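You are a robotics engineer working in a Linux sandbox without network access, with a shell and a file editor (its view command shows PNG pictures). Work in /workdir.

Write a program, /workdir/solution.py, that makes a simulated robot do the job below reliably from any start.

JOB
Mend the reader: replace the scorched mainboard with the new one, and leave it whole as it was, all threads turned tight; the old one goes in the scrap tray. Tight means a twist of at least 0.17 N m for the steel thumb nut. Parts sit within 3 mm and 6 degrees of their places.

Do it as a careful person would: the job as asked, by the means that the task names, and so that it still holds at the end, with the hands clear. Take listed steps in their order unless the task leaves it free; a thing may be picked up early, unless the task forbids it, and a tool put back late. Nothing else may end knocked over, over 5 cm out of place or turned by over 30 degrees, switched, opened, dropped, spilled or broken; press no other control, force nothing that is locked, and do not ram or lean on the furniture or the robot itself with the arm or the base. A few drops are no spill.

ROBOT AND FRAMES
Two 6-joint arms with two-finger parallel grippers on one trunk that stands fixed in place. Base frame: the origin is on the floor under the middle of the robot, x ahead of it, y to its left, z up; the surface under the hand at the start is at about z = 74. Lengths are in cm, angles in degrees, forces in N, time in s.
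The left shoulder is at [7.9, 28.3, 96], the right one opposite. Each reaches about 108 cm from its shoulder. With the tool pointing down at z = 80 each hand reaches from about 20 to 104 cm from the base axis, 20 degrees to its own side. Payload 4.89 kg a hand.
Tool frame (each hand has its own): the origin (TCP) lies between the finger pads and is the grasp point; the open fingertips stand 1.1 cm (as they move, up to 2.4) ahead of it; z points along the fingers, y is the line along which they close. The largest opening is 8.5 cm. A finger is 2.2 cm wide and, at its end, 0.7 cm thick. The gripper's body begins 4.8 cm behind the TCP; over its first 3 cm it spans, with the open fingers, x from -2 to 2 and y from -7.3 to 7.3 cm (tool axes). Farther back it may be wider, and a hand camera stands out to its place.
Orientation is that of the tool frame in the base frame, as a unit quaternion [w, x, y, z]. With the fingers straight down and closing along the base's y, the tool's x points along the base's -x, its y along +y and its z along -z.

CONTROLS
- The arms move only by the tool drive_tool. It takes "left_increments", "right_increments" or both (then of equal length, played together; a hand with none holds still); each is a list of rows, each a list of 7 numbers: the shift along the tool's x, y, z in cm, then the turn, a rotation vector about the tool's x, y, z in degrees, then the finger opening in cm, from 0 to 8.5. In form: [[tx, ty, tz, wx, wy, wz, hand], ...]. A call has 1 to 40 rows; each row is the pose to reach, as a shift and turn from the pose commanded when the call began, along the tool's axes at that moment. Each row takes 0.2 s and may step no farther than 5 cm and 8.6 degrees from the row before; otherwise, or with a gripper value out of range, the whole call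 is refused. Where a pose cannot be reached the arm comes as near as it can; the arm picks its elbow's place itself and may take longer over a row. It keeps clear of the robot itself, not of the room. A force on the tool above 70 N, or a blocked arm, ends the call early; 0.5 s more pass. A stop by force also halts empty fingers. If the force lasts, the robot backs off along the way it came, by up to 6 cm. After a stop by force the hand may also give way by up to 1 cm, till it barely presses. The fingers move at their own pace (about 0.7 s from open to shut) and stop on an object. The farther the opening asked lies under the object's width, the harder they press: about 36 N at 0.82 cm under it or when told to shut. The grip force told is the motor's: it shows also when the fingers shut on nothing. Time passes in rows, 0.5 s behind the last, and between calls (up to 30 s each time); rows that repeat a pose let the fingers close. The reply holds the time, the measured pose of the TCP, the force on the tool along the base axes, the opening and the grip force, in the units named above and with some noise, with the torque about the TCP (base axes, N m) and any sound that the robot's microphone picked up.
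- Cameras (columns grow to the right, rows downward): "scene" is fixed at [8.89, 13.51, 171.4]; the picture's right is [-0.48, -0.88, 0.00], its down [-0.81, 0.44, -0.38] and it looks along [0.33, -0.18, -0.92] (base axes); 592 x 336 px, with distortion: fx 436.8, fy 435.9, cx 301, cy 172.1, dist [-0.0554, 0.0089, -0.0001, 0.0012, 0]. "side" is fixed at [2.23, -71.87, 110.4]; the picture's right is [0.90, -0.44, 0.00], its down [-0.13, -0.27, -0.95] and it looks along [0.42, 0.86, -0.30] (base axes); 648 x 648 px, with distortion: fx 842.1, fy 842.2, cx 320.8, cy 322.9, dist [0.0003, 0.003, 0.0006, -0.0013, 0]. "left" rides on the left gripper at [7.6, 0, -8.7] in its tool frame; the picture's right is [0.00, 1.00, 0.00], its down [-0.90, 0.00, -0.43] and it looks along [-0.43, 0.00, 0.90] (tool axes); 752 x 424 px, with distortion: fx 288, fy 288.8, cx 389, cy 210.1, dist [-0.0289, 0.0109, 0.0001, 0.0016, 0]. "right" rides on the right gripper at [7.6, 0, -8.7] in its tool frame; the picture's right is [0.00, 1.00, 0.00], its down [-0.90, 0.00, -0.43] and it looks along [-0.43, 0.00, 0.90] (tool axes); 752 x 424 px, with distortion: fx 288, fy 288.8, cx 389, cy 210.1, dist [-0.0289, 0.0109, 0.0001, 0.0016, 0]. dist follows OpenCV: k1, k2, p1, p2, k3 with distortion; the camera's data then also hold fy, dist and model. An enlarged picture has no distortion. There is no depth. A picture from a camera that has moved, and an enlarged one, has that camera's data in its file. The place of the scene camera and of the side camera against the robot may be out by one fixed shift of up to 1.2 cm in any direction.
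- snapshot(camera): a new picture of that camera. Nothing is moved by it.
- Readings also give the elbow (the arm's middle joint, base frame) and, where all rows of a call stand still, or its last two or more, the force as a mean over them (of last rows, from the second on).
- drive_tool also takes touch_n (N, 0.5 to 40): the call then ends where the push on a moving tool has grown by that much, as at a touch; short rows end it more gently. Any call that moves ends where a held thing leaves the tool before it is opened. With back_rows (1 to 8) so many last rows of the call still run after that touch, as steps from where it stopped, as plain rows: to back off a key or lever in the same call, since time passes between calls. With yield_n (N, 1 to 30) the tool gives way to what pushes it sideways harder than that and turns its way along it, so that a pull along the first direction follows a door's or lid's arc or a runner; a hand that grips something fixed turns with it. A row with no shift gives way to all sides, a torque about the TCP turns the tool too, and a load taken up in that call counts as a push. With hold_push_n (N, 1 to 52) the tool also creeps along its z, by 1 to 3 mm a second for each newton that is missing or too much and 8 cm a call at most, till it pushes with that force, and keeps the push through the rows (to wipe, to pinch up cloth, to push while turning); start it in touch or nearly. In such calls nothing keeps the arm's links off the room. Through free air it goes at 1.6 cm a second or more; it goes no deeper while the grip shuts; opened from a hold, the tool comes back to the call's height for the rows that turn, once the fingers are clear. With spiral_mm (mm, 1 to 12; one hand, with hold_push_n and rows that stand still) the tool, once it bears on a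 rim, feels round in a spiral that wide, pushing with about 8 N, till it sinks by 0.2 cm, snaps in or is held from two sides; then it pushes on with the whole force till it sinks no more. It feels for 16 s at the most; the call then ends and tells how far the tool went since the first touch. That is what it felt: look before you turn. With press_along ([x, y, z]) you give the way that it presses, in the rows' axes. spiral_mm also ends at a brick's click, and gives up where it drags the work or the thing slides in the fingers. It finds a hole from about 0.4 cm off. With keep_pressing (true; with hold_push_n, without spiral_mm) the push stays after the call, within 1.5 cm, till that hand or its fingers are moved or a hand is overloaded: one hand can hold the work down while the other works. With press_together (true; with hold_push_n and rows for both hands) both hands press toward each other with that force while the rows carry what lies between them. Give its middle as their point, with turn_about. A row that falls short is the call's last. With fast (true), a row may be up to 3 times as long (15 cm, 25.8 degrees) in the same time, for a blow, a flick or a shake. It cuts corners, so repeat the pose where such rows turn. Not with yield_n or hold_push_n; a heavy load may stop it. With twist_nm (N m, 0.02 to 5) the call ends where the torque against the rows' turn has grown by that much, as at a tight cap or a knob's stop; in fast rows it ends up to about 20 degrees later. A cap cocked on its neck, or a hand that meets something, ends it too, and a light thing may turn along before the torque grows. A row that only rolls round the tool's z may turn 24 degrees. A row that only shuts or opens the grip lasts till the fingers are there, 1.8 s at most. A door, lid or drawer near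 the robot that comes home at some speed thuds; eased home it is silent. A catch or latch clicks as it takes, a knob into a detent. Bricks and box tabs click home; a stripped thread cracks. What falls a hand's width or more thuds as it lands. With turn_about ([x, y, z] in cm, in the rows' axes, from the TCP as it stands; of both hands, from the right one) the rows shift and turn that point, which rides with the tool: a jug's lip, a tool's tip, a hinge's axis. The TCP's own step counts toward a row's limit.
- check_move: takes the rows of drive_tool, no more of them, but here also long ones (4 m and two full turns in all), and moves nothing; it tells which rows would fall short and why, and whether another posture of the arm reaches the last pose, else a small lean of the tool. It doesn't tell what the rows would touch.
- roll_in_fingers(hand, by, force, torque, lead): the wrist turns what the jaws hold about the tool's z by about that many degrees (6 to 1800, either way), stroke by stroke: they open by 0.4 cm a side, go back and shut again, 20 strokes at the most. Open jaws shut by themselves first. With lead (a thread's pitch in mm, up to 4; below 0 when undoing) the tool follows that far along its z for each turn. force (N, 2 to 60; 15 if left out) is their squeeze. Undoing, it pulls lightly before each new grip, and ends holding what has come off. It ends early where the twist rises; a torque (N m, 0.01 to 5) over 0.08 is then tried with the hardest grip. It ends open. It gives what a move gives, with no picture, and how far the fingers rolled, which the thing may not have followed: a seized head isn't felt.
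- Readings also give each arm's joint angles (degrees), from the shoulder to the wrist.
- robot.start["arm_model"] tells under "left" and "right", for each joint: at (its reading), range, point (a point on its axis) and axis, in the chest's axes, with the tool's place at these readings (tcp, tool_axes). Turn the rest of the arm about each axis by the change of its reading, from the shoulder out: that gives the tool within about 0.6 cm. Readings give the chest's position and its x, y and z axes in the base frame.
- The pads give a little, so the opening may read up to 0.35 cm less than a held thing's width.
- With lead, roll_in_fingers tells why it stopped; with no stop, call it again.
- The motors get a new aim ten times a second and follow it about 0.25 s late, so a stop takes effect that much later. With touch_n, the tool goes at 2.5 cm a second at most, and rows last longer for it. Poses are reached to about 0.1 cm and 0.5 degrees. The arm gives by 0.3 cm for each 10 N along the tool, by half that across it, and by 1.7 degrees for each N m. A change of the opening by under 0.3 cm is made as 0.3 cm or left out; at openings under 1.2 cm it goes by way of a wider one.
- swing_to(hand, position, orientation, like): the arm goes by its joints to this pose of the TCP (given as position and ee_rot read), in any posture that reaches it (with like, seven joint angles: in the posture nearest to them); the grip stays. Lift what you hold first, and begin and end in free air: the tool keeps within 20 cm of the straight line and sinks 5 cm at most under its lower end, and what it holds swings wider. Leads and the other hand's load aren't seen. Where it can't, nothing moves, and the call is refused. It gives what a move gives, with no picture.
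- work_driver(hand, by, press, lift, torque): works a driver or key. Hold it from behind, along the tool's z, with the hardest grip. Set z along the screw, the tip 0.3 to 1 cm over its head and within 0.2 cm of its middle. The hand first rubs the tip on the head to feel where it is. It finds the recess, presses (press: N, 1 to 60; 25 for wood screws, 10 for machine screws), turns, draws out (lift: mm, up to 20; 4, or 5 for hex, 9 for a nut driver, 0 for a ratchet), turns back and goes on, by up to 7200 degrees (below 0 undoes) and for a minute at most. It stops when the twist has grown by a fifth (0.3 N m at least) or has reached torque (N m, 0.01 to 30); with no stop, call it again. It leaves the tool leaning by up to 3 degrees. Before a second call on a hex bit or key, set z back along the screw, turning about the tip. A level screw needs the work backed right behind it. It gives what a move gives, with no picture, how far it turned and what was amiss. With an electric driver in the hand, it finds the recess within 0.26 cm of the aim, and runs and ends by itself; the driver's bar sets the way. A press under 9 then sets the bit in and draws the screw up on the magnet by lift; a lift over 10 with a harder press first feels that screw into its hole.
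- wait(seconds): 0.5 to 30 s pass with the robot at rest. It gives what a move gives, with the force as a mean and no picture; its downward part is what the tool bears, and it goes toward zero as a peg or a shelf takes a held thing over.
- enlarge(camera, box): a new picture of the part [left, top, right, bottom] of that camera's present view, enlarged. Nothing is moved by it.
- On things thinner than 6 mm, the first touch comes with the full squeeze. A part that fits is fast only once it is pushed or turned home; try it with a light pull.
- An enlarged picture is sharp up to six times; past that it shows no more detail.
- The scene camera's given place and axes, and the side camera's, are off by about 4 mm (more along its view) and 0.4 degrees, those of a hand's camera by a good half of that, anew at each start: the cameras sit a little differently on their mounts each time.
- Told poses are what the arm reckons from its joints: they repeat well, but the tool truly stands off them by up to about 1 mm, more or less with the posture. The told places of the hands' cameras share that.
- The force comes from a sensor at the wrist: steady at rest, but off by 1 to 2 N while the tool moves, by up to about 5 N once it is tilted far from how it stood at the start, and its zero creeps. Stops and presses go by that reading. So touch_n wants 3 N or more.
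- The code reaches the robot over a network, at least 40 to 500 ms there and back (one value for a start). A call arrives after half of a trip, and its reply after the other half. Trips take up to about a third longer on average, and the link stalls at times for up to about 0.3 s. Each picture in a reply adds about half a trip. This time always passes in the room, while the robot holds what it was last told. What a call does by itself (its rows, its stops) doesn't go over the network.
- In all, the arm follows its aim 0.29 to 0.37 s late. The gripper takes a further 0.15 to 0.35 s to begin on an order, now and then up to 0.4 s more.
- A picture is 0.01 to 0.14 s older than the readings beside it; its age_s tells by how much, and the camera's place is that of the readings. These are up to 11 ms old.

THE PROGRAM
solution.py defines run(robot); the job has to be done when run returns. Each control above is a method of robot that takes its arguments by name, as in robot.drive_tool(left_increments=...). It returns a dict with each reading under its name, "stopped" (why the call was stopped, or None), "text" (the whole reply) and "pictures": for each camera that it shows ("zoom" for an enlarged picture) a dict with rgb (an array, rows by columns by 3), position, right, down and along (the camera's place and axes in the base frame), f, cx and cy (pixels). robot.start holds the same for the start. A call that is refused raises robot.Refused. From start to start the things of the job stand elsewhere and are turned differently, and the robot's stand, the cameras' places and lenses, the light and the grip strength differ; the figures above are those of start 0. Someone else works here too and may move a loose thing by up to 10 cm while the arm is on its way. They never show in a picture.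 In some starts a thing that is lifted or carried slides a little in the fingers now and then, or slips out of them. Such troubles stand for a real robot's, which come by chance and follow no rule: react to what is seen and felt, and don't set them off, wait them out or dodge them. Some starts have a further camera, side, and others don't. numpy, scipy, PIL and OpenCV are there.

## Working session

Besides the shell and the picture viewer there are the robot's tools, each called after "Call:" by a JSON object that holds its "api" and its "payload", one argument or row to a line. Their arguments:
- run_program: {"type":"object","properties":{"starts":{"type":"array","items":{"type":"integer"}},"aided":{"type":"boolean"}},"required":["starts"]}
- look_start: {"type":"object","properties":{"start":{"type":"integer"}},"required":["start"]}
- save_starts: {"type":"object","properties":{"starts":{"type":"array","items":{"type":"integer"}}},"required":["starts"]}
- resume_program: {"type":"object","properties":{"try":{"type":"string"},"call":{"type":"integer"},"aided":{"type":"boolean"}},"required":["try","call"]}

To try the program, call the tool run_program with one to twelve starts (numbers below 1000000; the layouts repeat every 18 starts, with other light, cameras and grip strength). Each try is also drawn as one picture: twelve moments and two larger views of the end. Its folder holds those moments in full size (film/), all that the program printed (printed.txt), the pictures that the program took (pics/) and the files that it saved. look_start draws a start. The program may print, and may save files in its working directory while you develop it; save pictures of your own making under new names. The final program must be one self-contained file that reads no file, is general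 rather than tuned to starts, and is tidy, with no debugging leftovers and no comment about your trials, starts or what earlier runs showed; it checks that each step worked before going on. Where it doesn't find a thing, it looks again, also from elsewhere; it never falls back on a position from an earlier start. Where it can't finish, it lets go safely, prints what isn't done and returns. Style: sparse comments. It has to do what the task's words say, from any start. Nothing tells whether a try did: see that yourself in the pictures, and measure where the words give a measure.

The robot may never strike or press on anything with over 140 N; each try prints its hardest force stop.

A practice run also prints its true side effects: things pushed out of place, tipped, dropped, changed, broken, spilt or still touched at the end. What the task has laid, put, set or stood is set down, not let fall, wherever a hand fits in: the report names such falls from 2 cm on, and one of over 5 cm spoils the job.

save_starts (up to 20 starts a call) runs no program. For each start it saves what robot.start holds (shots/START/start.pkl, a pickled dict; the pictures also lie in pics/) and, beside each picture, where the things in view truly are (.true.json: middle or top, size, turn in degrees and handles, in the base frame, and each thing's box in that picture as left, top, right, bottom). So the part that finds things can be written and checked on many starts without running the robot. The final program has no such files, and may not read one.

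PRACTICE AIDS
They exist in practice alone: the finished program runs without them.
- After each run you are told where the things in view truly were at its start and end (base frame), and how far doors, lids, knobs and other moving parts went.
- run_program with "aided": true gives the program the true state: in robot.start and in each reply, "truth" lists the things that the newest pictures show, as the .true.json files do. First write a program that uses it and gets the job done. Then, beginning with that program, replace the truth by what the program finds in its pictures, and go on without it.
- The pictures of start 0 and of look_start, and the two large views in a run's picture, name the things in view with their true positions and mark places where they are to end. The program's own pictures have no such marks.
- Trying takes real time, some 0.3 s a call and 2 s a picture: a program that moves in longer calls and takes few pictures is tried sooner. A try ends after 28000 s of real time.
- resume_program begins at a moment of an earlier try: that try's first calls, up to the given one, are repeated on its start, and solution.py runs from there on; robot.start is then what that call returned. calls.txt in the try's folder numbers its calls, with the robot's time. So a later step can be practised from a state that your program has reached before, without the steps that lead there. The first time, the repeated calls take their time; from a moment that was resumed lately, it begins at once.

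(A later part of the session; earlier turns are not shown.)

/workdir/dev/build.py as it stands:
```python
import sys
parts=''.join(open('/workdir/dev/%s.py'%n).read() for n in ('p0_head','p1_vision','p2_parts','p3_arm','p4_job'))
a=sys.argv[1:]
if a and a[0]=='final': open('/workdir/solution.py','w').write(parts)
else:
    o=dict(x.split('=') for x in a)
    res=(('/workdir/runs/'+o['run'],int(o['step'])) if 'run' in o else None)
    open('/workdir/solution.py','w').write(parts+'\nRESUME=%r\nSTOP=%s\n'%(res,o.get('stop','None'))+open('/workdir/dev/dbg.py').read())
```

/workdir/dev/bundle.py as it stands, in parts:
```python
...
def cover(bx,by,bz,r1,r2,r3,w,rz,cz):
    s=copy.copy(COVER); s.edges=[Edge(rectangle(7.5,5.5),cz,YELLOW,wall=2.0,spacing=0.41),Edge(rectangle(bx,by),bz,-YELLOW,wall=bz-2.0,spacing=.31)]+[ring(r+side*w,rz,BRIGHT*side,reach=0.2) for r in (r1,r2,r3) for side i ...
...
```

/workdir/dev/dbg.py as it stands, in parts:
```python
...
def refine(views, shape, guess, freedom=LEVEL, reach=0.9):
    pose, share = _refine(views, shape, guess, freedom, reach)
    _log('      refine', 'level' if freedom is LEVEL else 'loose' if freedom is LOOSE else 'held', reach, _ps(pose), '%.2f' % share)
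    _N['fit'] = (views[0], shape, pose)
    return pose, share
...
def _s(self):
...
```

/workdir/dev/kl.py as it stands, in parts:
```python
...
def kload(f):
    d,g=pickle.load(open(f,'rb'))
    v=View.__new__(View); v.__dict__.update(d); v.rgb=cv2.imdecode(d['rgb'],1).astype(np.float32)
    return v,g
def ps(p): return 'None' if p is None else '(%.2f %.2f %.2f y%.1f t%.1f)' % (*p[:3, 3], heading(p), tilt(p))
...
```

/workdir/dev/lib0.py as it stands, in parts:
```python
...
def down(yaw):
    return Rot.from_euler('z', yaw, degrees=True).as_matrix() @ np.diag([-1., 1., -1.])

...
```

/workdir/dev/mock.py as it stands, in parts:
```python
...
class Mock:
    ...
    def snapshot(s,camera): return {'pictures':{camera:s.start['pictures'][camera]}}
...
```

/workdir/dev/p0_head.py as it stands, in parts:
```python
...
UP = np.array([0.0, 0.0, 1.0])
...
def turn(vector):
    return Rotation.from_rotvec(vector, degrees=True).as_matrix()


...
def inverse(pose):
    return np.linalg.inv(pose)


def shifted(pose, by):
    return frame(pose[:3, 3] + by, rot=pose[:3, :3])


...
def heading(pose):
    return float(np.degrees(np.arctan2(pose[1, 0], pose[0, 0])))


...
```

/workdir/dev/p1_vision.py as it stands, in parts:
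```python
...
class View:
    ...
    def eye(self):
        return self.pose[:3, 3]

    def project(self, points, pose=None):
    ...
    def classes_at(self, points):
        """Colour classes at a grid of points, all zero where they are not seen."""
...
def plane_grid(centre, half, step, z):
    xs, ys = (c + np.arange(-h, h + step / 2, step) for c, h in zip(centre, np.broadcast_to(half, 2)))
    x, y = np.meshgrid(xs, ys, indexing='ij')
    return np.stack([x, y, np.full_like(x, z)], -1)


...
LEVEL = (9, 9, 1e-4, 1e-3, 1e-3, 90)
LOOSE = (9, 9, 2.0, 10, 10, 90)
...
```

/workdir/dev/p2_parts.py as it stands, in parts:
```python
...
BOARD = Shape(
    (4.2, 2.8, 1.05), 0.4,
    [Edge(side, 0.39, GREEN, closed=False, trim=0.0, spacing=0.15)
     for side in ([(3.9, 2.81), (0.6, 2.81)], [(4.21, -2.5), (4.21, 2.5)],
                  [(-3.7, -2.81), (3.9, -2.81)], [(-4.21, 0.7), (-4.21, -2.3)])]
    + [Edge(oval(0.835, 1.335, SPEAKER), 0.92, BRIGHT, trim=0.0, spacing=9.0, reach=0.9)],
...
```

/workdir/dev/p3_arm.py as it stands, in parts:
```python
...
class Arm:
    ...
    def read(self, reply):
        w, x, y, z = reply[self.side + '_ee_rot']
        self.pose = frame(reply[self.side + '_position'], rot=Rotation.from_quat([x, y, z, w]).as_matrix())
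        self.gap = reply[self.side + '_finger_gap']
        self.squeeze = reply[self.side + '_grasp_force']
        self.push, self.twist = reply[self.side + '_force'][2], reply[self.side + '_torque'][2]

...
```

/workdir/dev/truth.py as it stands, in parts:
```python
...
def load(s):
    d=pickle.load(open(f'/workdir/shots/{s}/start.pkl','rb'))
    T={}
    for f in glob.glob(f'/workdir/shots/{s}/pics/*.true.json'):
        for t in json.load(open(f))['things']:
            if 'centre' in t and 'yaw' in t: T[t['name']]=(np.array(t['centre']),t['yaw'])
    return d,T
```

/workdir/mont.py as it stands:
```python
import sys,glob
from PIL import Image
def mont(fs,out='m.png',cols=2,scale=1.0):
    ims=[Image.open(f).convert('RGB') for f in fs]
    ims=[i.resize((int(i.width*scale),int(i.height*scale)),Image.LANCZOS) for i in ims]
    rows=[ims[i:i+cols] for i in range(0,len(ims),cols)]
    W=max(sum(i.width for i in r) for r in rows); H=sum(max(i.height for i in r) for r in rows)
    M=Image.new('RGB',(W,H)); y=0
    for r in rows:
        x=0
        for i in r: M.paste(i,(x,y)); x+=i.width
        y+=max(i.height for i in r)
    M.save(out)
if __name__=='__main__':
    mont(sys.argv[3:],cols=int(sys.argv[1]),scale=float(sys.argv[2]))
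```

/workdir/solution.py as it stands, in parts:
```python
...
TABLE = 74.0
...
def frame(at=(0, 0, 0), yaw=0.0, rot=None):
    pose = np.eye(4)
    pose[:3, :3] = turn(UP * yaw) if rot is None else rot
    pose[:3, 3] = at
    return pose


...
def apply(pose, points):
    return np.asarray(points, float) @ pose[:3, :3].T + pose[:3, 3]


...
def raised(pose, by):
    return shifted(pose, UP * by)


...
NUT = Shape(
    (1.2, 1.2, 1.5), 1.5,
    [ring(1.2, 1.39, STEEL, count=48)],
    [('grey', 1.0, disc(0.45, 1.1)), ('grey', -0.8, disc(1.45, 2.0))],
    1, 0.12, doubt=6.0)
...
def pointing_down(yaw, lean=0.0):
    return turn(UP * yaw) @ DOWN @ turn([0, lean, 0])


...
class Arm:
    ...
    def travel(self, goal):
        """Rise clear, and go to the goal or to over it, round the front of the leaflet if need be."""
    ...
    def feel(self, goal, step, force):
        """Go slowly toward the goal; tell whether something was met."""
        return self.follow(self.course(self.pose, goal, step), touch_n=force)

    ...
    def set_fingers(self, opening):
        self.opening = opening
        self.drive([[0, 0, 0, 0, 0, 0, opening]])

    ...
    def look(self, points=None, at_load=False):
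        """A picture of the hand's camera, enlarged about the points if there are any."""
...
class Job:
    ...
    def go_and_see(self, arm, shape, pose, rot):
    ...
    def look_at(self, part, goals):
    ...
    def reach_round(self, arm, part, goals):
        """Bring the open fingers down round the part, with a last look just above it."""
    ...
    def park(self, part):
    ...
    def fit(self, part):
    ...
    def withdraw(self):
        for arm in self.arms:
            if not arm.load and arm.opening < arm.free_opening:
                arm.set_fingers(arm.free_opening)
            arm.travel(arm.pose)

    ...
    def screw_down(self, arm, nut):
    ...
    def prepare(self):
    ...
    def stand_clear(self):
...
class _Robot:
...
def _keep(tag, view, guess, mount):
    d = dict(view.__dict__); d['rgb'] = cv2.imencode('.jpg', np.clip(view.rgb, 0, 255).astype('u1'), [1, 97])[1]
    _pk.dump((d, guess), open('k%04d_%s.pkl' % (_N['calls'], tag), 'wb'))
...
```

View /workdir/m.png

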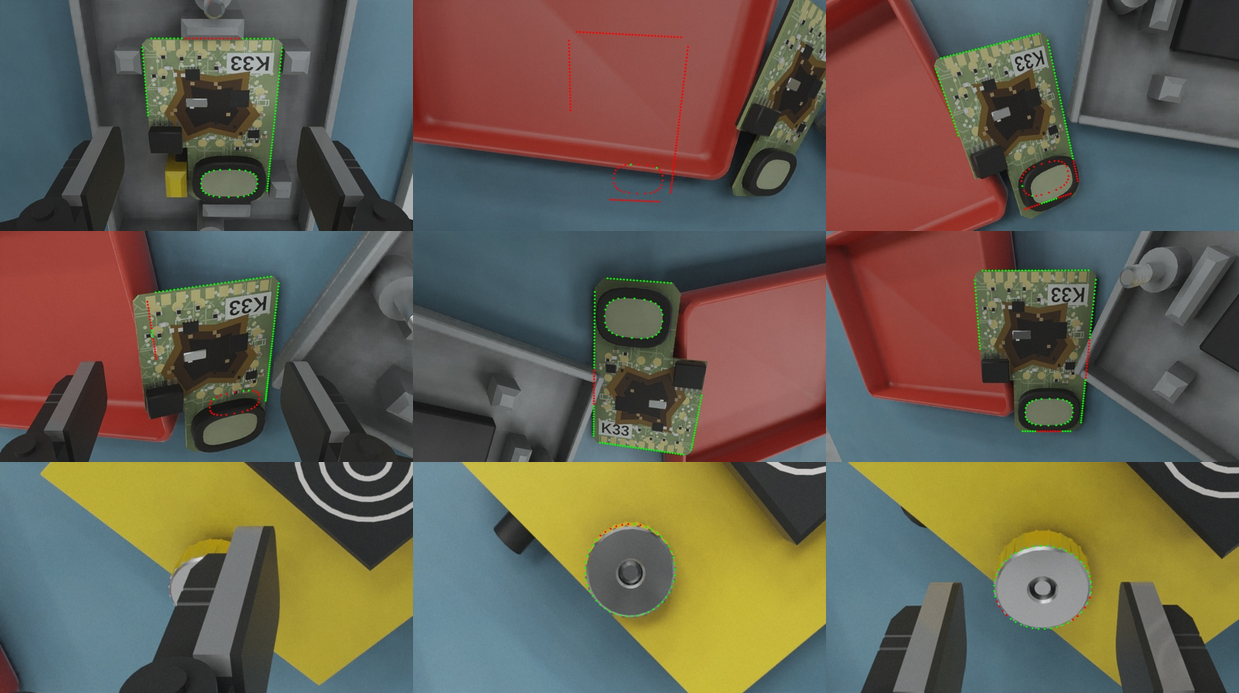

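```bash
cd /workdir && ls -la --time-style=full-iso runs/018_start56/state1.pkl runs/018_start65/state1.pkl runs/018_start56/log.txt runs/018_start65/log.txt; cat dev/exp1.py | head -30; grep -v "refine\|choose" runs/018_start56/log.txt | cut -c1-165 | sed -n '/===== 10/,$p' | head -32; grep -A7 "turn_tight" runs/018_start56/log.txt | cut -c1-150 | tail -18
```

```text
-rw-r--r-- 1 agent agent   79554 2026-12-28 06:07:46.841360204 +0000 runs/018_start56/log.txt
-rw-r--r-- 1 agent agent 3784552 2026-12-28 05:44:56.517544132 +0000 runs/018_start56/state1.pkl
-rw-r--r-- 1 agent agent   40450 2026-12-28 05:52:56.053555269 +0000 runs/018_start65/log.txt
-rw-r--r-- 1 agent agent 3784552 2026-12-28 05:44:55.155288713 +0000 runs/018_start65/state1.pkl

def run(robot):
    r=_Robot(robot); job=Job(r); job.prepare(); nut=job.nuts[0]; goals=lambda:[nut.pose]
    arm=job.arms[0]; arm.calibrated=True
    arm=job.look_at(nut,goals); job.reach_round(arm,nut,goals)
    def show(tag):
        t=r.snapshot(camera='left'); T=t['truth']; T=T['things'] if isinstance(T,dict) else T
        n=min((x for x in T if 'nut' in x['name']),key=lambda x:np.hypot(*(np.array(x['centre'][:2])-arm.pose[:2,3])))
        h=[x for x in T if 'cover' in x['name']]
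        print('%-6s w %.1f z %.2f gap %.2f push %.1f T %.2f nut %s cover %s'%(tag,arm.wrist_angle(arm.pose),arm.pose[2,3],arm.gap,arm.push,arm.twist,n['yaw'],[x['yaw'] for x in h]))
    def probe(sign,n,limit):
        arm.drive([[0,0,0.25,0,0,0,arm.opening]])
        for k in range(n):
            arm.roll(sign*1.5,2); show('probe')
            if abs(arm.twist)>limit: break
        arm.drive([[0,0,-0.15,0,0,0,arm.opening]])
    job.regrip(arm,nut,0,4.0); show('grip')
    if arm.gap>2.36: job.regrip(arm,nut,15,4.0); show('grip')
    probe(-1,16,9)
    arm.roll(-60,10); show('off')
    for rep in range(2):
        arm.roll(120,9.0,twist_nm=0.1,**arm.press_options(4)); show('stroke')
        job.regrip(arm,nut,60,4.0); show('grip')
        arm.roll(45,1.5,twist_nm=0.1,**arm.press_options(4)); show('takeup')
        arm.roll(20,0.7,twist_nm=0.25-arm.twist,**arm.press_options(12)); show('tight')
        arm.roll(20,0.7,twist_nm=0.25-arm.twist,**arm.press_options(12)); show('tight')
        job.regrip(arm,nut,arm.wrist_angle(arm.pose),4.0); show('grip')
        probe(1 if rep else -1,12,0.45)
        if not rep: arm.roll(-60,10); show('off')
    job.stand_clear()
[ 398 1006.4] ===== 10 screw the second thumb nut tight
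[ 398 1006.4] fasten second thumb nut
[ 398 1006.4] fit second thumb nut
[ 398 1006.4]    -> left 0 [52.   13.   76.92] w-0 t0 stretch 43.0 room 5.8
[ 398 1006.4] find left second thumb nut 
[ 399 1008.8]     l 7  [56.05 11.7  83.43] w0 t0.4 gap 3.53 0.0 F [0.0, 1.2, 0.6] T [-0.19, -0.01, -0.03]  
[ 399 1008.8] measure left second thumb nut 
[ 400 1008.8]    -> second thumb nut (52.08 12.93 74.00 y-18.0 t0.0) from (52.00 13.00 74.00 y-18.0 t0.0)
[ 400 1008.8] pick left second thumb nut 
[ 400 1008.8] pick left second thumb nut 
[ 400 1008.8] reach_round left second thumb nut 
[ 400 1008.8]    -> left 0 [52.08 12.93 76.92] w-0 t0 stretch 43.1 room 5.7
[ 401 1011.2]     l 4  [52.05 12.92 82.76] w0 t0.2 gap 3.53 0.1 F [0.5, 0.8, 0.1] T [-0.12, 0.05, -0.01]  
[ 402 1014.4]     l 11 {'touch_n': 5} [52.11 12.9  78.7 ] w0 t0.1 gap 3.53 0.1 F [0.3, 0.8, 0.6] T [-0.16, 0.02, 0.0]  
[ 402 1014.4] measure left second thumb nut 
[ 403 1014.4]    -> second thumb nut None from (52.08 12.93 74.00 y-18.0 t0.0)
[ 403 1014.4] TROUBLE in reach_round the second thumb nut is no longer where it was
[ 403 1014.4] TROUBLE in pick the second thumb nut is no longer where it was
[ 403 1014.4] TROUBLE in pick the second thumb nut is no longer where it was
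[ 403 1014.4] withdraw
[ 404 1016.9]     l 4  [52.09 12.92 82.75] w-0 t0.4 gap 3.53 0.0 F [0.2, 1.0, 0.2] T [-0.16, 0.01, -0.04]  
[ 405 1018.1]     r 1  [ 42.06 -26.98 102.  ] w-3 t0.3 gap 6.8 0.0 F [0.2, 0.1, 0.9] T [-0.02, 0.02, 0.0]  
[ 405 1018.1]    -> left 0 [52.08 12.93 76.92] w-0 t0 stretch 43.1 room 5.7
[ 405 1018.1] find left second thumb nut 
[ 406 1019.9]     l 4  [56.2  11.6  83.52] w0 t0.2 gap 3.53 0.1 F [-0.1, 0.6, 0.1] T [-0.13, -0.04, -0.02]  
[ 406 1019.9] measure left second thumb nut 
[ 407 1019.9]    -> second thumb nut None from (52.08 12.93 74.00 y-18.0 t0.0)
[ 408 1019.9]       search 14 74.0 (53.80 4.21 74.00 y0.0 t0.0) 1.00 (61.48 8.17 74.00 y0.0 t0.0) 0.73 (60.88 11.65 74.00 y0.0 t0.0) 0.73
[ 408 1019.9]       search 14 76.0 (53.32 5.41 76.00 y0.0 t0.0) 0.94 (62.44 7.57 76.00 y0.0 t0.0) 0.65 (60.40 20.53 76.00 y0.0 t0.0) 0.65
[ 408 1019.9]       search 14 78.0 (52.72 6.49 78.00 y0.0 t0.0) 0.67 (58.48 11.77 78.00 y0.0 t0.0) 0.63 (60.04 19.93 78.00 y0.0 t0.0) 0.63
[ 409 1023.7]     l 6  [57.86  2.92 83.5 ] w7 t0.2 gap 3.53 0.0 F [0.0, 0.9, 0.3] T [-0.16, -0.04, -0.02]  
[ 409 1023.7] measure left second thumb nut 
--
[ 382  981.7] turn_tight left first thumb nut 
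[ 383  983.5]     l 1  [40.83 14.8  80.94] w-80 t0.2 gap 3.53 0.0 F [0.1, 1.0, 0.1] T [-0.17, -0.01, -0.03]  
[ 384  987.7]     l 7  [40.82 14.79 80.95] w11 t0.2 gap 2.32 46.0 F [-0.4, 1.4, 1.2] T [-0.05, -0.02, -0.01]  
[ 385  988.9]     l 1  [40.82 14.79 80.95] w9 t0.3 gap 2.32 46.4 F [-1.0, 1.6, 4.6] T [-0.09, 0.01, 0.17]  
[ 386  990.0]     l 1  [40.82 14.79 80.94] w7 t0.3 gap 2.32 45.6 F [-1.1, 1.2, 8.5] T [-0.05, 0.07, 0.18]  
[ 387  991.2]     l 1  [40.82 14.79 80.94] w5 t0.3 gap 2.32 45.9 F [-2.0, 2.0, 11.0] T [-0.19, 0.0, 0.22]  
[ 388  992.4]     l 1  [40.82 14.78 80.94] w3 t0.4 gap 2.32 46.0 F [-1.4, 1.4, 8.8] T [-0.15, 0.03, 0.28]  
[ 389  993.6]     l 1  [40.83 14.78 80.93] w1 t0.3 gap 2.32 45.9 F [-1.5, 2.1, 11.3] T [-0.2, 0.06, 0.3]  
--
[ 458 1165.8] turn_tight left second thumb nut 
[ 459 1167.4]     l 1  [32.68 23.74 80.87] w-83 t0.1 gap 3.44 0.1 F [-0.2, 0.7, 0.6] T [-0.14, -0.05, -0.03]  
[ 460 1171.2]     l 7  [32.68 23.73 80.88] w8 t0.1 gap 2.35 46.2 F [-0.4, 1.6, 1.3] T [-0.37, 0.07, 0.19]  
[ 461 1172.4]     l 1  [32.69 23.75 80.88] w6 t0.0 gap 2.35 45.7 F [-0.1, 1.9, 1.5] T [-0.09, 0.01, 0.28]  
[ 462 1173.6]     l 1  [32.69 23.75 80.87] w4 t0.0 gap 2.35 46.2 F [-2.1, 1.4, 9.4] T [-0.08, 0.03, 0.33]  
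[ 462 1173.6] withdraw
[ 463 1175.8]     l 1  [32.69 23.75 80.87] w4 t0.0 gap 3.44 0.0 F [0.2, 0.4, 0.3] T [-0.1, 0.0, -0.02]  
[ 464 1177.3]     l 3  [32.67 23.76 82.39] w3 t0.0 gap 3.44 0.0 F [0.1, 0.7, 0.0] T [-0.12, 0.0, -0.03]  
```

```bash
cd /workdir/dev && cat > exp2.py <<'E'

def run(robot):
    r=_Robot(robot); job=Job(r); job.prepare(); nut=job.nuts[0]
    nut.spot=job.cover.spot
    job.park(nut); arm=job.arms[0]
    def truth(tag):
        t=r.snapshot(camera='left'); T=t['truth']; T=T['things'] if isinstance(T,dict) else T
        n=min((x for x in T if 'nut' in x['name']),key=lambda x:np.hypot(*(np.array(x['centre'][:2])-nut.pose[:2,3])))
        print(tag,{k:v for k,v in n.items() if k!='box'}); return np.array(n['centre'])
    def pics(tag):
        for yaw in (0,90):
            job.go_and_see(arm,NUT,nut.pose,pointing_down(yaw))
            v=arm.look(apply(nut.pose,NUT.corners*[1.5,1.5,1.6])); _keep('%s%d'%(tag,yaw),v,nut.pose,arm.mount)
            cv2.imwrite('x_%s%d.jpg'%(tag,yaw),np.clip(v.rgb,0,255).astype('u1')[...,::-1])
        c=truth(tag); nut.pose=frame([*c[:2],TABLE]); return c
    yaw=0
    for k in range(2):
        c=pics('s%d'%k); h=0.75 if k==0 else 1.2
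        def tool(lean,z):
            rot=pointing_down(yaw,lean); return frame(np.array([*c[:2],TABLE+z])-2.1*rot[:,2],rot=rot)
        arm.opening=3.6
        a=tool(-25,h+0.1); arm.travel(a); arm.feel(a,0.3,5); arm.set_fingers(1.5)
        b=tool(60,1.5); arm.travel(b); arm.feel(raised(b,-0.5),0.25,4); arm.set_fingers(3.6); arm.travel(arm.pose)
    pics('s2')
    job.fit(nut); truth('fitted')
    goals=lambda:[nut.pose]
    arm=job.look_at(nut,goals); job.reach_round(arm,nut,goals); job.screw_down(arm,nut); job.withdraw(); job.look_at(nut,goals); truth('tight')
    job.stand_clear()
E
python build.py && cat exp2.py >> ../solution.py
```

```text
(no output)
```

Call:
{"api": "run_program", "payload": {
  "starts": [4],
  "aided": true
}}

```text
start 4: the program crashed; ended at 228 s after 83 calls; force stops 0; side effects: none; picture: runs/019_start4/film.png
truly, at the start (base frame, cm): reader housing middle [42.7, 10.7, 76.7], turned -79.0 degrees; mainboard middle [49.6, -9.3, 75.9], turned 8.0 degrees; yellow cover middle [42.5, 11.3, 77.8], turned -79.0 degrees; steel thumb nut middle [41.4, 17.3, 78.8], turned -79.0 degrees; steel thumb nut middle [43.7, 5.3, 78.8], turned -79.0 degrees; scrap tray top [36.0, -20.3, 74.4], turned -90.0 degrees; leaflet middle [70.1, 0.1, 87.3], turned -95.0 degrees; spare rest middle [49.6, -9.3, 74.7], turned -82.0 degrees; scrap tray middle [36.0, -20.3, 75.3], turned -90.0 degrees
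truly, at the end (base frame, cm): 
s0 {'name': 'steel thumb nut', 'centre': [56.0, 33.0, 74.7], 'size': [2.4, 2.4, 1.5], 'yaw': 41.0, 'tilt': 0, 'foot_top_z': [74.0, 75.5]}
s1 {'name': 'steel thumb nut', 'centre': [55.9, 33.5, 75.2], 'size': [2.4, 2.4, 1.5], 'yaw': 90.0, 'tilt': 90, 'foot_top_z': [73.7, 76.6]}
Traceback (most recent call last):
  File "solution.py", line 1530, in run
    pics('s2')
    ~~~~^^^^^^
  File "solution.py", line 1521, in pics
    c=truth(tag); nut.pose=frame([*c[:2],TABLE]); return c
  File "solution.py", line 1514, in truth
    n=min((x for x in T if 'nut' in x['name']),key=lambda x:np.hypot(*(np.array(x['centre'][:2])-nut.pose[:2,3])))
ValueError: min() iterable argument is empty
```

```bash
cd /workdir && python mont.py 3 0.5 runs/019_start4/x_*.jpg; tail -22 runs/019_start4/log.txt | cut -c1-170
```

```text
[  53  141.6]     l 1  [55.96 33.03 76.96] w138 t0.1 gap 3.45 0.1 F [-0.1, 0.5, 1.2] T [-0.06, -0.02, 0.01]  
[  54  143.3]     l 5  [55.99 33.04 82.74] w138 t0.1 gap 3.45 0.1 F [-0.2, 0.4, 0.5] T [-0.05, -0.01, -0.01]  
[  55  150.1]     l 30  [60.29 33.   83.44] w-4 t0.3 gap 3.45 0.0 F [0.8, -0.1, 0.8] T [0.01, 0.11, -0.01]  
[  57  154.9]     l 20  [56.02 37.25 83.53] w80 t0.3 gap 3.45 0.1 F [0.2, 0.1, 1.0] T [-0.01, 0.05, 0.01]  
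[  60  160.9]     l 25  [55.12 33.01 82.94] w-6 t24.7 gap 3.45 0.0 F [2.0, -0.5, 1.3] T [0.12, 0.35, 0.02]  
[  61  166.0]     l 22 {'touch_n': 5} [55.12 33.02 76.79] w-6 t25.1 gap 3.45 0.0 F [2.3, 0.3, 1.0] T [0.0, 0.38, -0.01]  
[  62  168.0]     l 1  [55.12 33.02 76.78] w-7 t25.1 gap 2.37 37.7 F [2.6, 0.3, 0.6] T [0.0, 0.39, -0.02]  
[  63  173.4]     l 23  [57.83 33.02 82.47] w-3 t59.9 gap 2.37 37.6 F [-4.0, 0.4, 1.0] T [-0.04, -0.47, 0.11]  
[  64  179.6]     l 27 {'touch_n': 4} [57.76 32.99 76.24] w-3 t60.0 gap 2.37 38.1 F [-3.6, 0.4, 2.6] T [-0.02, -0.45, 0.11] stopped in row 27 (left hand): the force on th
[  65  181.0]     l 1  [57.76 32.99 76.24] w-3 t60.0 gap 3.63 0.0 F [-3.3, 0.2, 1.8] T [-0.01, -0.48, 0.1]  
[  66  182.7]     l 5  [57.78 33.   82.43] w-4 t60.0 gap 3.63 0.0 F [-3.6, 1.4, 1.1] T [-0.09, -0.4, 0.22]  
[  67  186.6]     l 16  [60.31 33.02 83.56] w-5 t0.1 gap 3.63 0.1 F [0.0, 0.3, 0.8] T [-0.03, -0.01, 0.0]  
[  69  191.5]     l 20  [55.99 37.27 83.51] w80 t0.1 gap 3.63 0.1 F [-0.1, -0.5, 1.0] T [0.08, -0.02, -0.02]  
[  72  197.5]     l 25  [55.09 33.55 82.9 ] w-7 t25.0 gap 3.63 0.1 F [1.4, 0.4, 0.9] T [-0.01, 0.25, -0.03]  
[  73  202.2]     l 20 {'touch_n': 5} [54.98 33.47 77.23] w-7 t24.8 gap 3.63 0.0 F [1.5, 1.1, 1.1] T [-0.11, 0.27, -0.08]  
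[  74  204.2]     l 1  [54.98 33.47 77.24] w-7 t24.8 gap 2.32 34.0 F [1.4, 1.2, 1.2] T [-0.13, 0.28, -0.09]  
[  75  209.5]     l 23  [57.71 33.5  82.42] w-4 t59.9 gap 2.32 34.1 F [-3.7, 0.3, 1.5] T [-0.03, -0.52, 0.1]  
[  76  216.1]     l 27 {'touch_n': 4} [57.69 33.53 76.15] w-4 t60.0 gap 2.32 33.7 F [-3.9, -0.5, 2.4] T [0.02, -0.55, 0.02] stopped in row 27 (left hand): the force on th
[  77  217.4]     l 1  [57.69 33.53 76.15] w-4 t60.0 gap 3.61 0.2 F [-4.0, 0.2, 2.3] T [-0.01, -0.59, 0.09]  
[  78  219.1]     l 5  [57.71 33.51 82.48] w-4 t59.9 gap 3.63 0.1 F [-3.8, 1.3, 1.2] T [-0.08, -0.44, 0.22]  
[  79  222.8]     l 14  [60.18 33.46 83.49] w-5 t0.3 gap 3.61 0.0 F [-0.1, -0.2, 0.6] T [0.02, -0.02, 0.0]  
[  81  227.6]     l 20  [55.9  37.87 83.52] w79 t0.2 gap 3.61 0.1 F [-0.4, -0.2, 0.6] T [0.02, -0.07, 0.01]  
```

View /workdir/m.png

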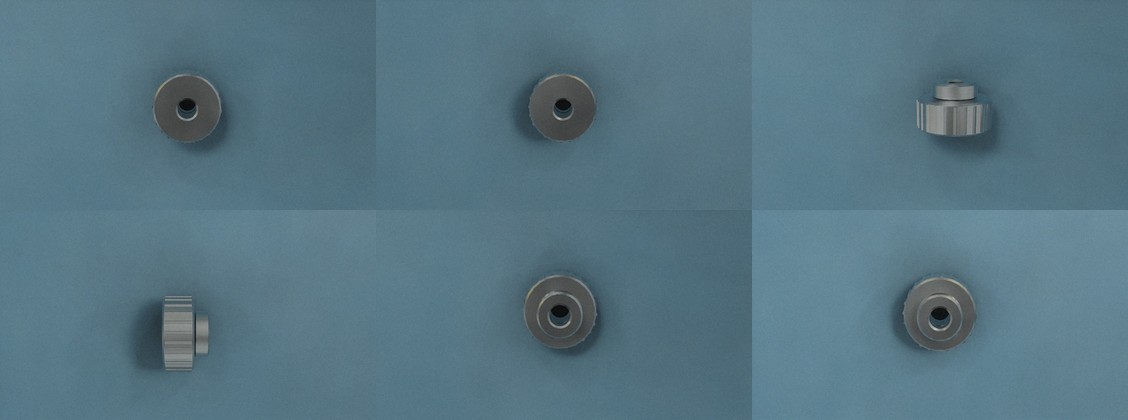

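```bash
cd /workdir && cat dev/kl.py; python - <<'E'
import cv2,numpy as np
ims=[cv2.imread('runs/019_start4/x_%s.jpg'%t) for t in ('s00','s10','s190','s20')]
print(ims[0].shape)
cv2.imwrite('m.png',np.hstack([cv2.resize(i[110:330,265:485],None,fx=1.4,fy=1.4,interpolation=cv2.INTER_CUBIC) for i in ims]))
E
```

```text
import pickle,sys,glob
exec(''.join(open('/workdir/dev/%s.py'%n).read() for n in ('p0_head','p1_vision','p2_parts','p3_arm','p4_job')))
def kload(f):
    d,g=pickle.load(open(f,'rb'))
    v=View.__new__(View); v.__dict__.update(d); v.rgb=cv2.imdecode(d['rgb'],1).astype(np.float32)
    return v,g
def ps(p): return 'None' if p is None else '(%.2f %.2f %.2f y%.1f t%.1f)' % (*p[:3, 3], heading(p), tilt(p))
def draw(view,shape,pose,r=20):
    im=np.clip(view.rgb,0,255).astype('u1').copy(); m=trace(view,shape,pose,0.08)
    for p,e,w,s in zip(view.project(apply(pose,m[:,:3])),misfit(view,m,pose),m[:,8],m[:,7]):
        cv2.circle(im,(int(p[0]*16),int(p[1]*16)),r,(0,255,0) if abs(e)<max(0.045,1/s) and w>0.4 else (255,0,0),-1,cv2.LINE_AA,4)
    return im
(421, 752, 3)
```

View /workdir/m.png

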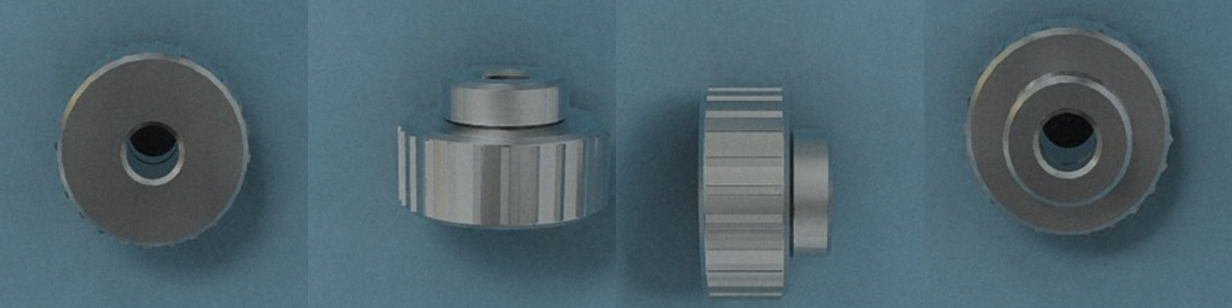

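```bash
cd /workdir && cat dev/truth.py; ls shots | head -30; python - <<'E'
import json,glob
seen={}
for f in sorted(glob.glob('shots/[0-3]/pics/*.true.json')+glob.glob('shots/[0-3]/*.true.json')):
    T=json.load(open(f)); T=T['things'] if isinstance(T,dict) else T
    for t in T: seen.setdefault(t['name'],{k:v for k,v in t.items() if k!='box'})
for v in seen.values(): print(v)
E
python mont.py 3 0.55 runs/018_start56/v01[2-3]*housing.jpg runs/018_start56/v01[6-8]*.jpg | tail -1; ls runs/018_start56/v01[2-3]*housing.jpg runs/018_start56/v01[6-8]*.jpg
```

```text
import json,glob,pickle,numpy as np
def load(s):
    d=pickle.load(open(f'/workdir/shots/{s}/start.pkl','rb'))
    T={}
    for f in glob.glob(f'/workdir/shots/{s}/pics/*.true.json'):
        for t in json.load(open(f))['things']:
            if 'centre' in t and 'yaw' in t: T[t['name']]=(np.array(t['centre']),t['yaw'])
    return d,T
0
1
10
11
12
13
14
15
16
17
18
19
2
20
21
22
23
24
25
26
27
28
29
3
30
31
32
33
34
35
{'name': 'reader housing', 'centre': [39.4, 14.5, 76.7], 'size': [16.3, 11.0, 5.4], 'yaw': -117.0, 'tilt': 0, 'foot_top_z': [74.0, 79.4]}
{'name': 'mainboard', 'centre': [40.0, -5.5, 75.9], 'size': [5.6, 8.4, 1.0], 'yaw': -3.0, 'tilt': 0, 'foot_top_z': [75.4, 76.4]}
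{'name': 'yellow cover', 'centre': [39.7, 15.1, 77.8], 'size': [15.0, 11.0, 3.6], 'yaw': -117.0, 'tilt': 0, 'foot_top_z': [76.0, 79.6]}
{'name': 'steel thumb nut', 'centre': [42.5, 20.6, 78.8], 'size': [2.4, 2.4, 1.5], 'yaw': -117.0, 'tilt': 0, 'foot_top_z': [78.0, 79.5]}
{'name': 'scrap tray', 'top': [36.0, -20.3, 74.4], 'size': [14.8, 10.4], 'yaw': -90.0}
{'name': 'spare rest', 'centre': [40.0, -5.5, 74.7], 'size': [10.0, 3.6, 1.4], 'yaw': -93.0, 'tilt': 0, 'foot_top_z': [74.0, 75.4]}
{'name': 'leaflet', 'centre': [72.7, 16.3, 87.3], 'size': [42.0, 19.3, 26.5], 'yaw': -74.0, 'tilt': 0, 'foot_top_z': [74.0, 100.5]}
runs/018_start56/v0126_housing.jpg
runs/018_start56/v0162_board.jpg
runs/018_start56/v0171_housing.jpg
runs/018_start56/v0172_held.jpg
runs/018_start56/v0180_housing.jpg
runs/018_start56/v0181_board.jpg
runs/018_start56/v0185_bar.jpg
runs/018_start56/v0188_bar.jpg
```

View /workdir/m.png

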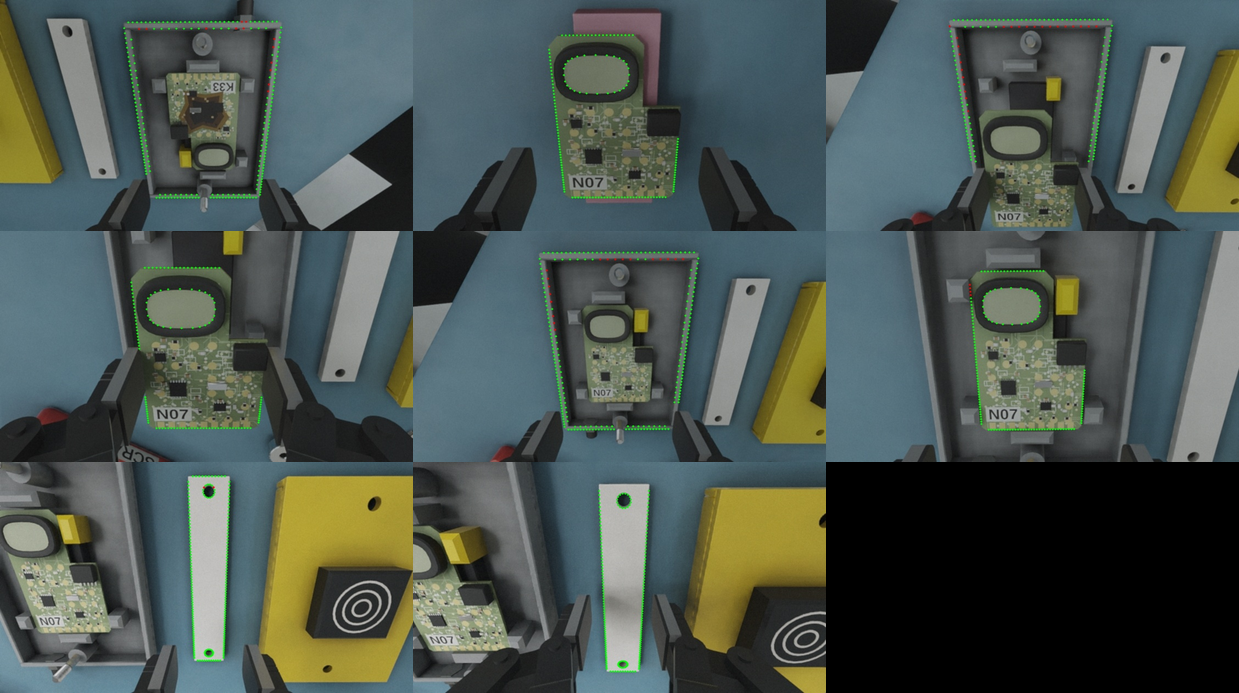

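```bash
cd /workdir/dev && cp -r /workdir/dev /workdir/dev_bak_0630 && cat > t9.py <<'E'
exec(open('kl.py').read())
import time
def slanted(view, shape, guess):
    middle = apply(guess, UP * shape.face)
    fits=[]
    for roll, pitch in [(0,0),(20,0),(-20,0),(40,0),(-40,0),(0,18),(0,-18),(20,18),(20,-18),(-20,18),(-20,-18)]:
        rot = turn(UP*heading(guess)) @ turn([roll,pitch,0])
        low = (( shape.corners - UP*shape.face) @ rot.T)[:,2].min()
        z = max(middle[2], TABLE - low)
        at = view.eye + (middle-view.eye)*(z-view.eye[2])/(middle[2]-view.eye[2])
        p = frame(at - rot[:,2]*shape.face, rot=rot)
        t=time.time(); q,s = refine([view],shape,p,LOOSE,0.9)
        print('  ',roll,pitch,ps(q),'%.2f %.2fs'%(s,time.time()-t))
for n in ('0167','0170','0178'):
    v,g=kload('/workdir/runs/018_start65/k%s_board.pkl'%n); print(n,ps(g)); slanted(v,BOARD,g)
E
python t9.py
```

```text
0167 (78.59 -9.34 74.00 y156.0 t0.0)
   0 0 (78.47 -9.92 74.12 y167.2 t9.6) 0.30 0.15s
   20 0 (78.45 -10.45 75.52 y170.4 t30.9) 0.91 0.10s
   -20 0 (78.50 -9.56 73.93 y163.9 t22.5) 0.27 0.13s
   40 0 (78.45 -10.45 75.53 y170.4 t31.0) 0.91 0.10s
   -40 0 (78.61 -9.29 74.48 y167.8 t57.2) 0.45 0.12s
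   0 18 (78.57 -9.64 75.41 y167.2 t10.6) 0.26 0.15s
   0 -18 (78.45 -9.94 74.31 y168.2 t8.5) 0.27 0.12s
   20 18 (78.45 -10.45 75.52 y170.5 t30.9) 0.91 0.10s
   20 -18 (78.21 -9.67 76.59 y156.3 t38.7) 0.31 0.12s
   -20 18 (78.21 -9.55 76.00 y155.3 t35.1) 0.25 0.13s
   -20 -18 (78.37 -10.16 74.63 y170.8 t31.2) 0.60 0.11s
0170 (78.33 -10.60 74.30 y170.2 t16.2)
   0 0 (78.38 -10.43 75.57 y170.3 t32.2) 0.95 0.11s
   20 0 (78.38 -10.43 75.58 y170.3 t32.3) 0.95 0.08s
   -20 0 (77.96 -10.35 74.99 y170.4 t17.1) 0.32 0.13s
   40 0 (78.37 -10.42 75.59 y170.3 t32.4) 0.95 0.08s
   -40 0 (77.03 -9.50 75.81 y170.4 t41.9) 0.27 0.12s
   0 18 (78.38 -10.43 75.57 y170.3 t32.2) 0.95 0.12s
   0 -18 (77.87 -10.55 74.35 y170.4 t27.8) 0.71 0.14s
   20 18 (78.38 -10.43 75.58 y170.3 t32.3) 0.95 0.10s
   20 -18 (77.95 -10.56 74.25 y170.4 t27.5) 0.71 0.13s
   -20 18 (76.99 -10.12 75.34 y170.4 t27.0) 0.31 0.10s
   -20 -18 (76.92 -10.14 76.42 y170.4 t24.1) 0.34 0.15s
0178 (78.89 -10.64 73.44 y170.4 t26.2)
   0 0 (78.37 -11.00 74.42 y171.7 t7.7) 0.25 0.14s
   20 0 (79.49 -9.63 76.73 y165.2 t24.7) 0.25 0.11s
   -20 0 (78.54 -10.12 74.81 y169.1 t21.4) 0.40 0.13s
   40 0 (78.51 -10.45 75.32 y169.6 t36.4) 0.39 0.12s
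   -40 0 (78.63 -9.59 74.52 y169.0 t36.0) 0.38 0.12s
   0 18 (78.77 -11.25 74.74 y177.0 t25.5) 0.48 0.13s
   0 -18 (78.40 -11.40 75.27 y152.6 t24.7) 0.45 0.14s
   20 18 (78.55 -11.47 74.19 y175.6 t28.0) 0.51 0.11s
   20 -18 (78.89 -11.05 75.91 y152.4 t22.6) 0.44 0.14s
   -20 18 (78.45 -10.80 74.07 y171.4 t11.0) 0.34 0.14s
   -20 -18 (79.03 -10.11 75.70 y154.2 t36.8) 0.55 0.08s
```

```bash
cd /workdir/dev && cat > t10.py <<'E'
exec(open('kl.py').read())
import time
NUT_MIDDLE = frame(UP * 1.0)
NUT_BODY = ((1.2, 0.5, 1.5), (0.75, 0.0, 0.5))

def nut_sheen(pose, eye, points):
    """For rays to the points, the chance of seeing grey: the steel mirrors the mat where it faces down."""
    start = apply(inverse(pose), eye)
    ray = apply(inverse(pose), points) - start
    ray /= np.linalg.norm(ray, axis=-1, keepdims=True)
    chance, nearest = np.full(points.shape[:-1], 0.08), np.inf
    flat = (ray[..., :2] ** 2).sum(-1) + 1e-9
    closest = -(ray[..., :2] @ start[:2]) / flat
    for radius, low, high in NUT_BODY:
        half = np.sqrt(np.maximum(closest ** 2 - (start[:2] @ start[:2] - radius ** 2) / flat, 0))
        ends = np.sort([(z - start[2]) / (ray[..., 2] + 1e-9) for z in (low, high)], 0)
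        depth = np.maximum(closest - half, ends[0])
        hit = (depth < np.minimum(closest + half, ends[1])) & (depth < nearest)
        normal = np.where((depth > ends[0])[..., None], (start + depth[..., None] * ray) * [1, 1, 0] / radius, UP)
        rise = (ray - 2 * (ray * normal).sum(-1, keepdims=True) * normal) @ pose[2, :3]
        chance = np.where(hit, np.interp(rise, [-0.3, 0.3], [0.25, 0.92]), chance)
        nearest = np.where(hit, depth, nearest)
    return chance

def fallen_nut(view, guess):
    step=0.07
    centre = guess[:3, 3] + UP
    grid = plane_grid(centre[:2], 3.4, step, centre[2])
    local = plane_grid(centre[:2], 24*step, step, centre[2])
    classes = view.classes_at(grid)
    steel = np.minimum(classes['grey'] + classes['dark'], 1)
    res=[]
    for fall, height in ((0, 1.0), (44, 1.2), (90, 1.2), (180,0.5)):
        best=None
        for yaw in range(0, 360 if fall%180 else 1, 12):
            rot = turn(UP * yaw) @ turn([0, fall, 0])
            pose = frame(guess[:3, 3] + UP * height, rot=rot) @ inverse(NUT_MIDDLE)
            chance = nut_sheen(pose, view.eye, local)
            against = np.log((1 - chance) / 0.92)
            score = (cv2.filter2D(steel, -1, np.log(chance / 0.08) - against, borderType=cv2.BORDER_CONSTANT) + against.sum())*step**2
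            at = np.unravel_index(score.argmax(), score.shape)
            if best is None or score[at]>best[0]: best=(score[at], shifted(pose, grid[at]-centre), yaw, chance)
        print('  fall',fall,'yaw',best[2],'%.2f'%best[0],apply(best[1],UP*0.75).round(2)); res.append(best)
    return res, steel

def collar(view, pose):
    angles = np.radians(np.arange(0, 360, 10))
    rim = np.stack([np.cos(angles), np.sin(angles), 0*angles], 1)
    points = apply(pose, rim[:, None] * np.arange(0.55, 0.95, 0.02)[:, None] + UP*1.5)
    px = view.project(points).astype(np.float32)
    light = cv2.remap(cv2.GaussianBlur(view.rgb.mean(-1),(0,0),1.0), px[...,0], px[...,1], cv2.INTER_LINEAR)
    return np.median(abs(light[:,6:]+light[:,:-6]-2*light[:,3:-3]).max(1))/light.mean()
ims=[]
for f in sorted(glob.glob('/workdir/runs/019_start4/k*_s[012]*.pkl')):
    v,g=kload(f); print(f[-16:],ps(g)); t=time.time(); res,steel=fallen_nut(v,g); print('  collar %.3f'%collar(v,res[0][1]),'%.1fs'%(time.time()-t))
    b=max(res,key=lambda r:r[0])
    ims.append(np.vstack([cv2.resize(steel,(196,196)),cv2.resize(np.pad(b[3],24),(196,196))]))
cv2.imwrite('/workdir/m.png',np.hstack(ims)*255)
for f in sorted(glob.glob('/workdir/runs/018*/k*_nut.pkl')):
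    v,g=kload(f); p,s=refine([v],NUT,g,LEVEL,0.3); print('%.0f:%.2f:%.3f'%(p[2,3],s,collar(v,p)),end='  ')
E
python t10.py
```

```text
t4/k0056_s00.pkl (56.00 33.00 74.00 y12.0 t0.0)
  fall 0 yaw 0 9.97 [55.89 33.03 74.75]
  fall 44 yaw 180 9.16 [56.27 33.03 75.02]
  fall 90 yaw 0 6.94 [55.71 33.03 75.2 ]
  fall 180 yaw 0 9.94 [56.03 33.03 74.75]
  collar 0.044 0.1s
4/k0058_s090.pkl (56.00 33.00 74.00 y12.0 t0.0)
  fall 0 yaw 0 9.78 [55.96 32.96 74.75]
  fall 44 yaw 264 8.95 [55.98 33.34 75.02]
  fall 90 yaw 72 6.78 [55.88 32.79 75.2 ]
  fall 180 yaw 0 9.81 [55.96 33.1  74.75]
  collar 0.050 0.1s
t4/k0068_s10.pkl (56.00 33.00 74.00 y0.0 t0.0)
  fall 0 yaw 0 1.99 [56.17 33.52 74.75]
  fall 44 yaw 96 4.39 [56.12 33.21 75.02]
  fall 90 yaw 0 5.79 [55.85 33.59 75.2 ]
  fall 180 yaw 0 2.50 [56.24 33.45 74.75]
  collar 0.352 0.1s
4/k0070_s190.pkl (56.00 33.00 74.00 y0.0 t0.0)
  fall 0 yaw 0 2.22 [56.17 33.59 74.75]
  fall 44 yaw 192 4.73 [56.41 33.63 75.02]
  fall 90 yaw 0 5.81 [55.85 33.59 75.2 ]
  fall 180 yaw 0 2.60 [56.17 33.66 74.75]
  collar 0.296 0.1s
t4/k0080_s20.pkl (55.90 33.50 74.00 y0.0 t0.0)
  fall 0 yaw 0 8.85 [55.65 33.53 74.75]
  fall 44 yaw 180 8.68 [55.96 33.53 75.02]
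  fall 90 yaw 0 6.76 [55.47 33.53 75.2 ]
  fall 180 yaw 0 9.15 [55.72 33.53 74.75]
  collar 0.773 0.1s
4/k0082_s290.pkl (55.90 33.50 74.00 y0.0 t0.0)
  fall 0 yaw 0 8.38 [55.72 33.39 74.75]
  fall 44 yaw 276 8.22 [55.7  33.7  75.02]
  fall 90 yaw 72 6.48 [55.64 33.15 75.2 ]
  fall 180 yaw 0 8.80 [55.72 33.46 74.75]
  collar 0.485 0.1s
78:1.00:0.021  78:0.88:0.028  78:0.96:0.018  78:0.94:0.027  74:0.73:0.037  74:0.96:0.024  79:0.88:0.020  79:0.94:0.019  79:0.96:0.022  78:0.00:0.040  78:0.94:0.035  78:0.00:0.049  78:0.94:0.035  78:0.85:0.020  74:0.71:0.029  74:0.94:0.027  79:0.92:0.024  79:0.90:0.028  79:1.00:0.024  78:0.00:0.041  78:0.88:0.039  74:0.92:0.040  74:0.00:0.032  74:0.00:0.026  74:0.92:0.039  74:0.94:0.025  79:0.88:0.022  79:0.81:0.023  79:0.94:0.020  78:0.90:0.026  78:0.87:0.012  78:0.90:0.015  78:0.00:0.043  78:0.94:0.026  78:1.00:0.024  [ WARN:0@1.092] global loadsave.cpp:1063 imwrite_ Unsupported depth image for selected encoder is fallbacked to CV_8U.
```

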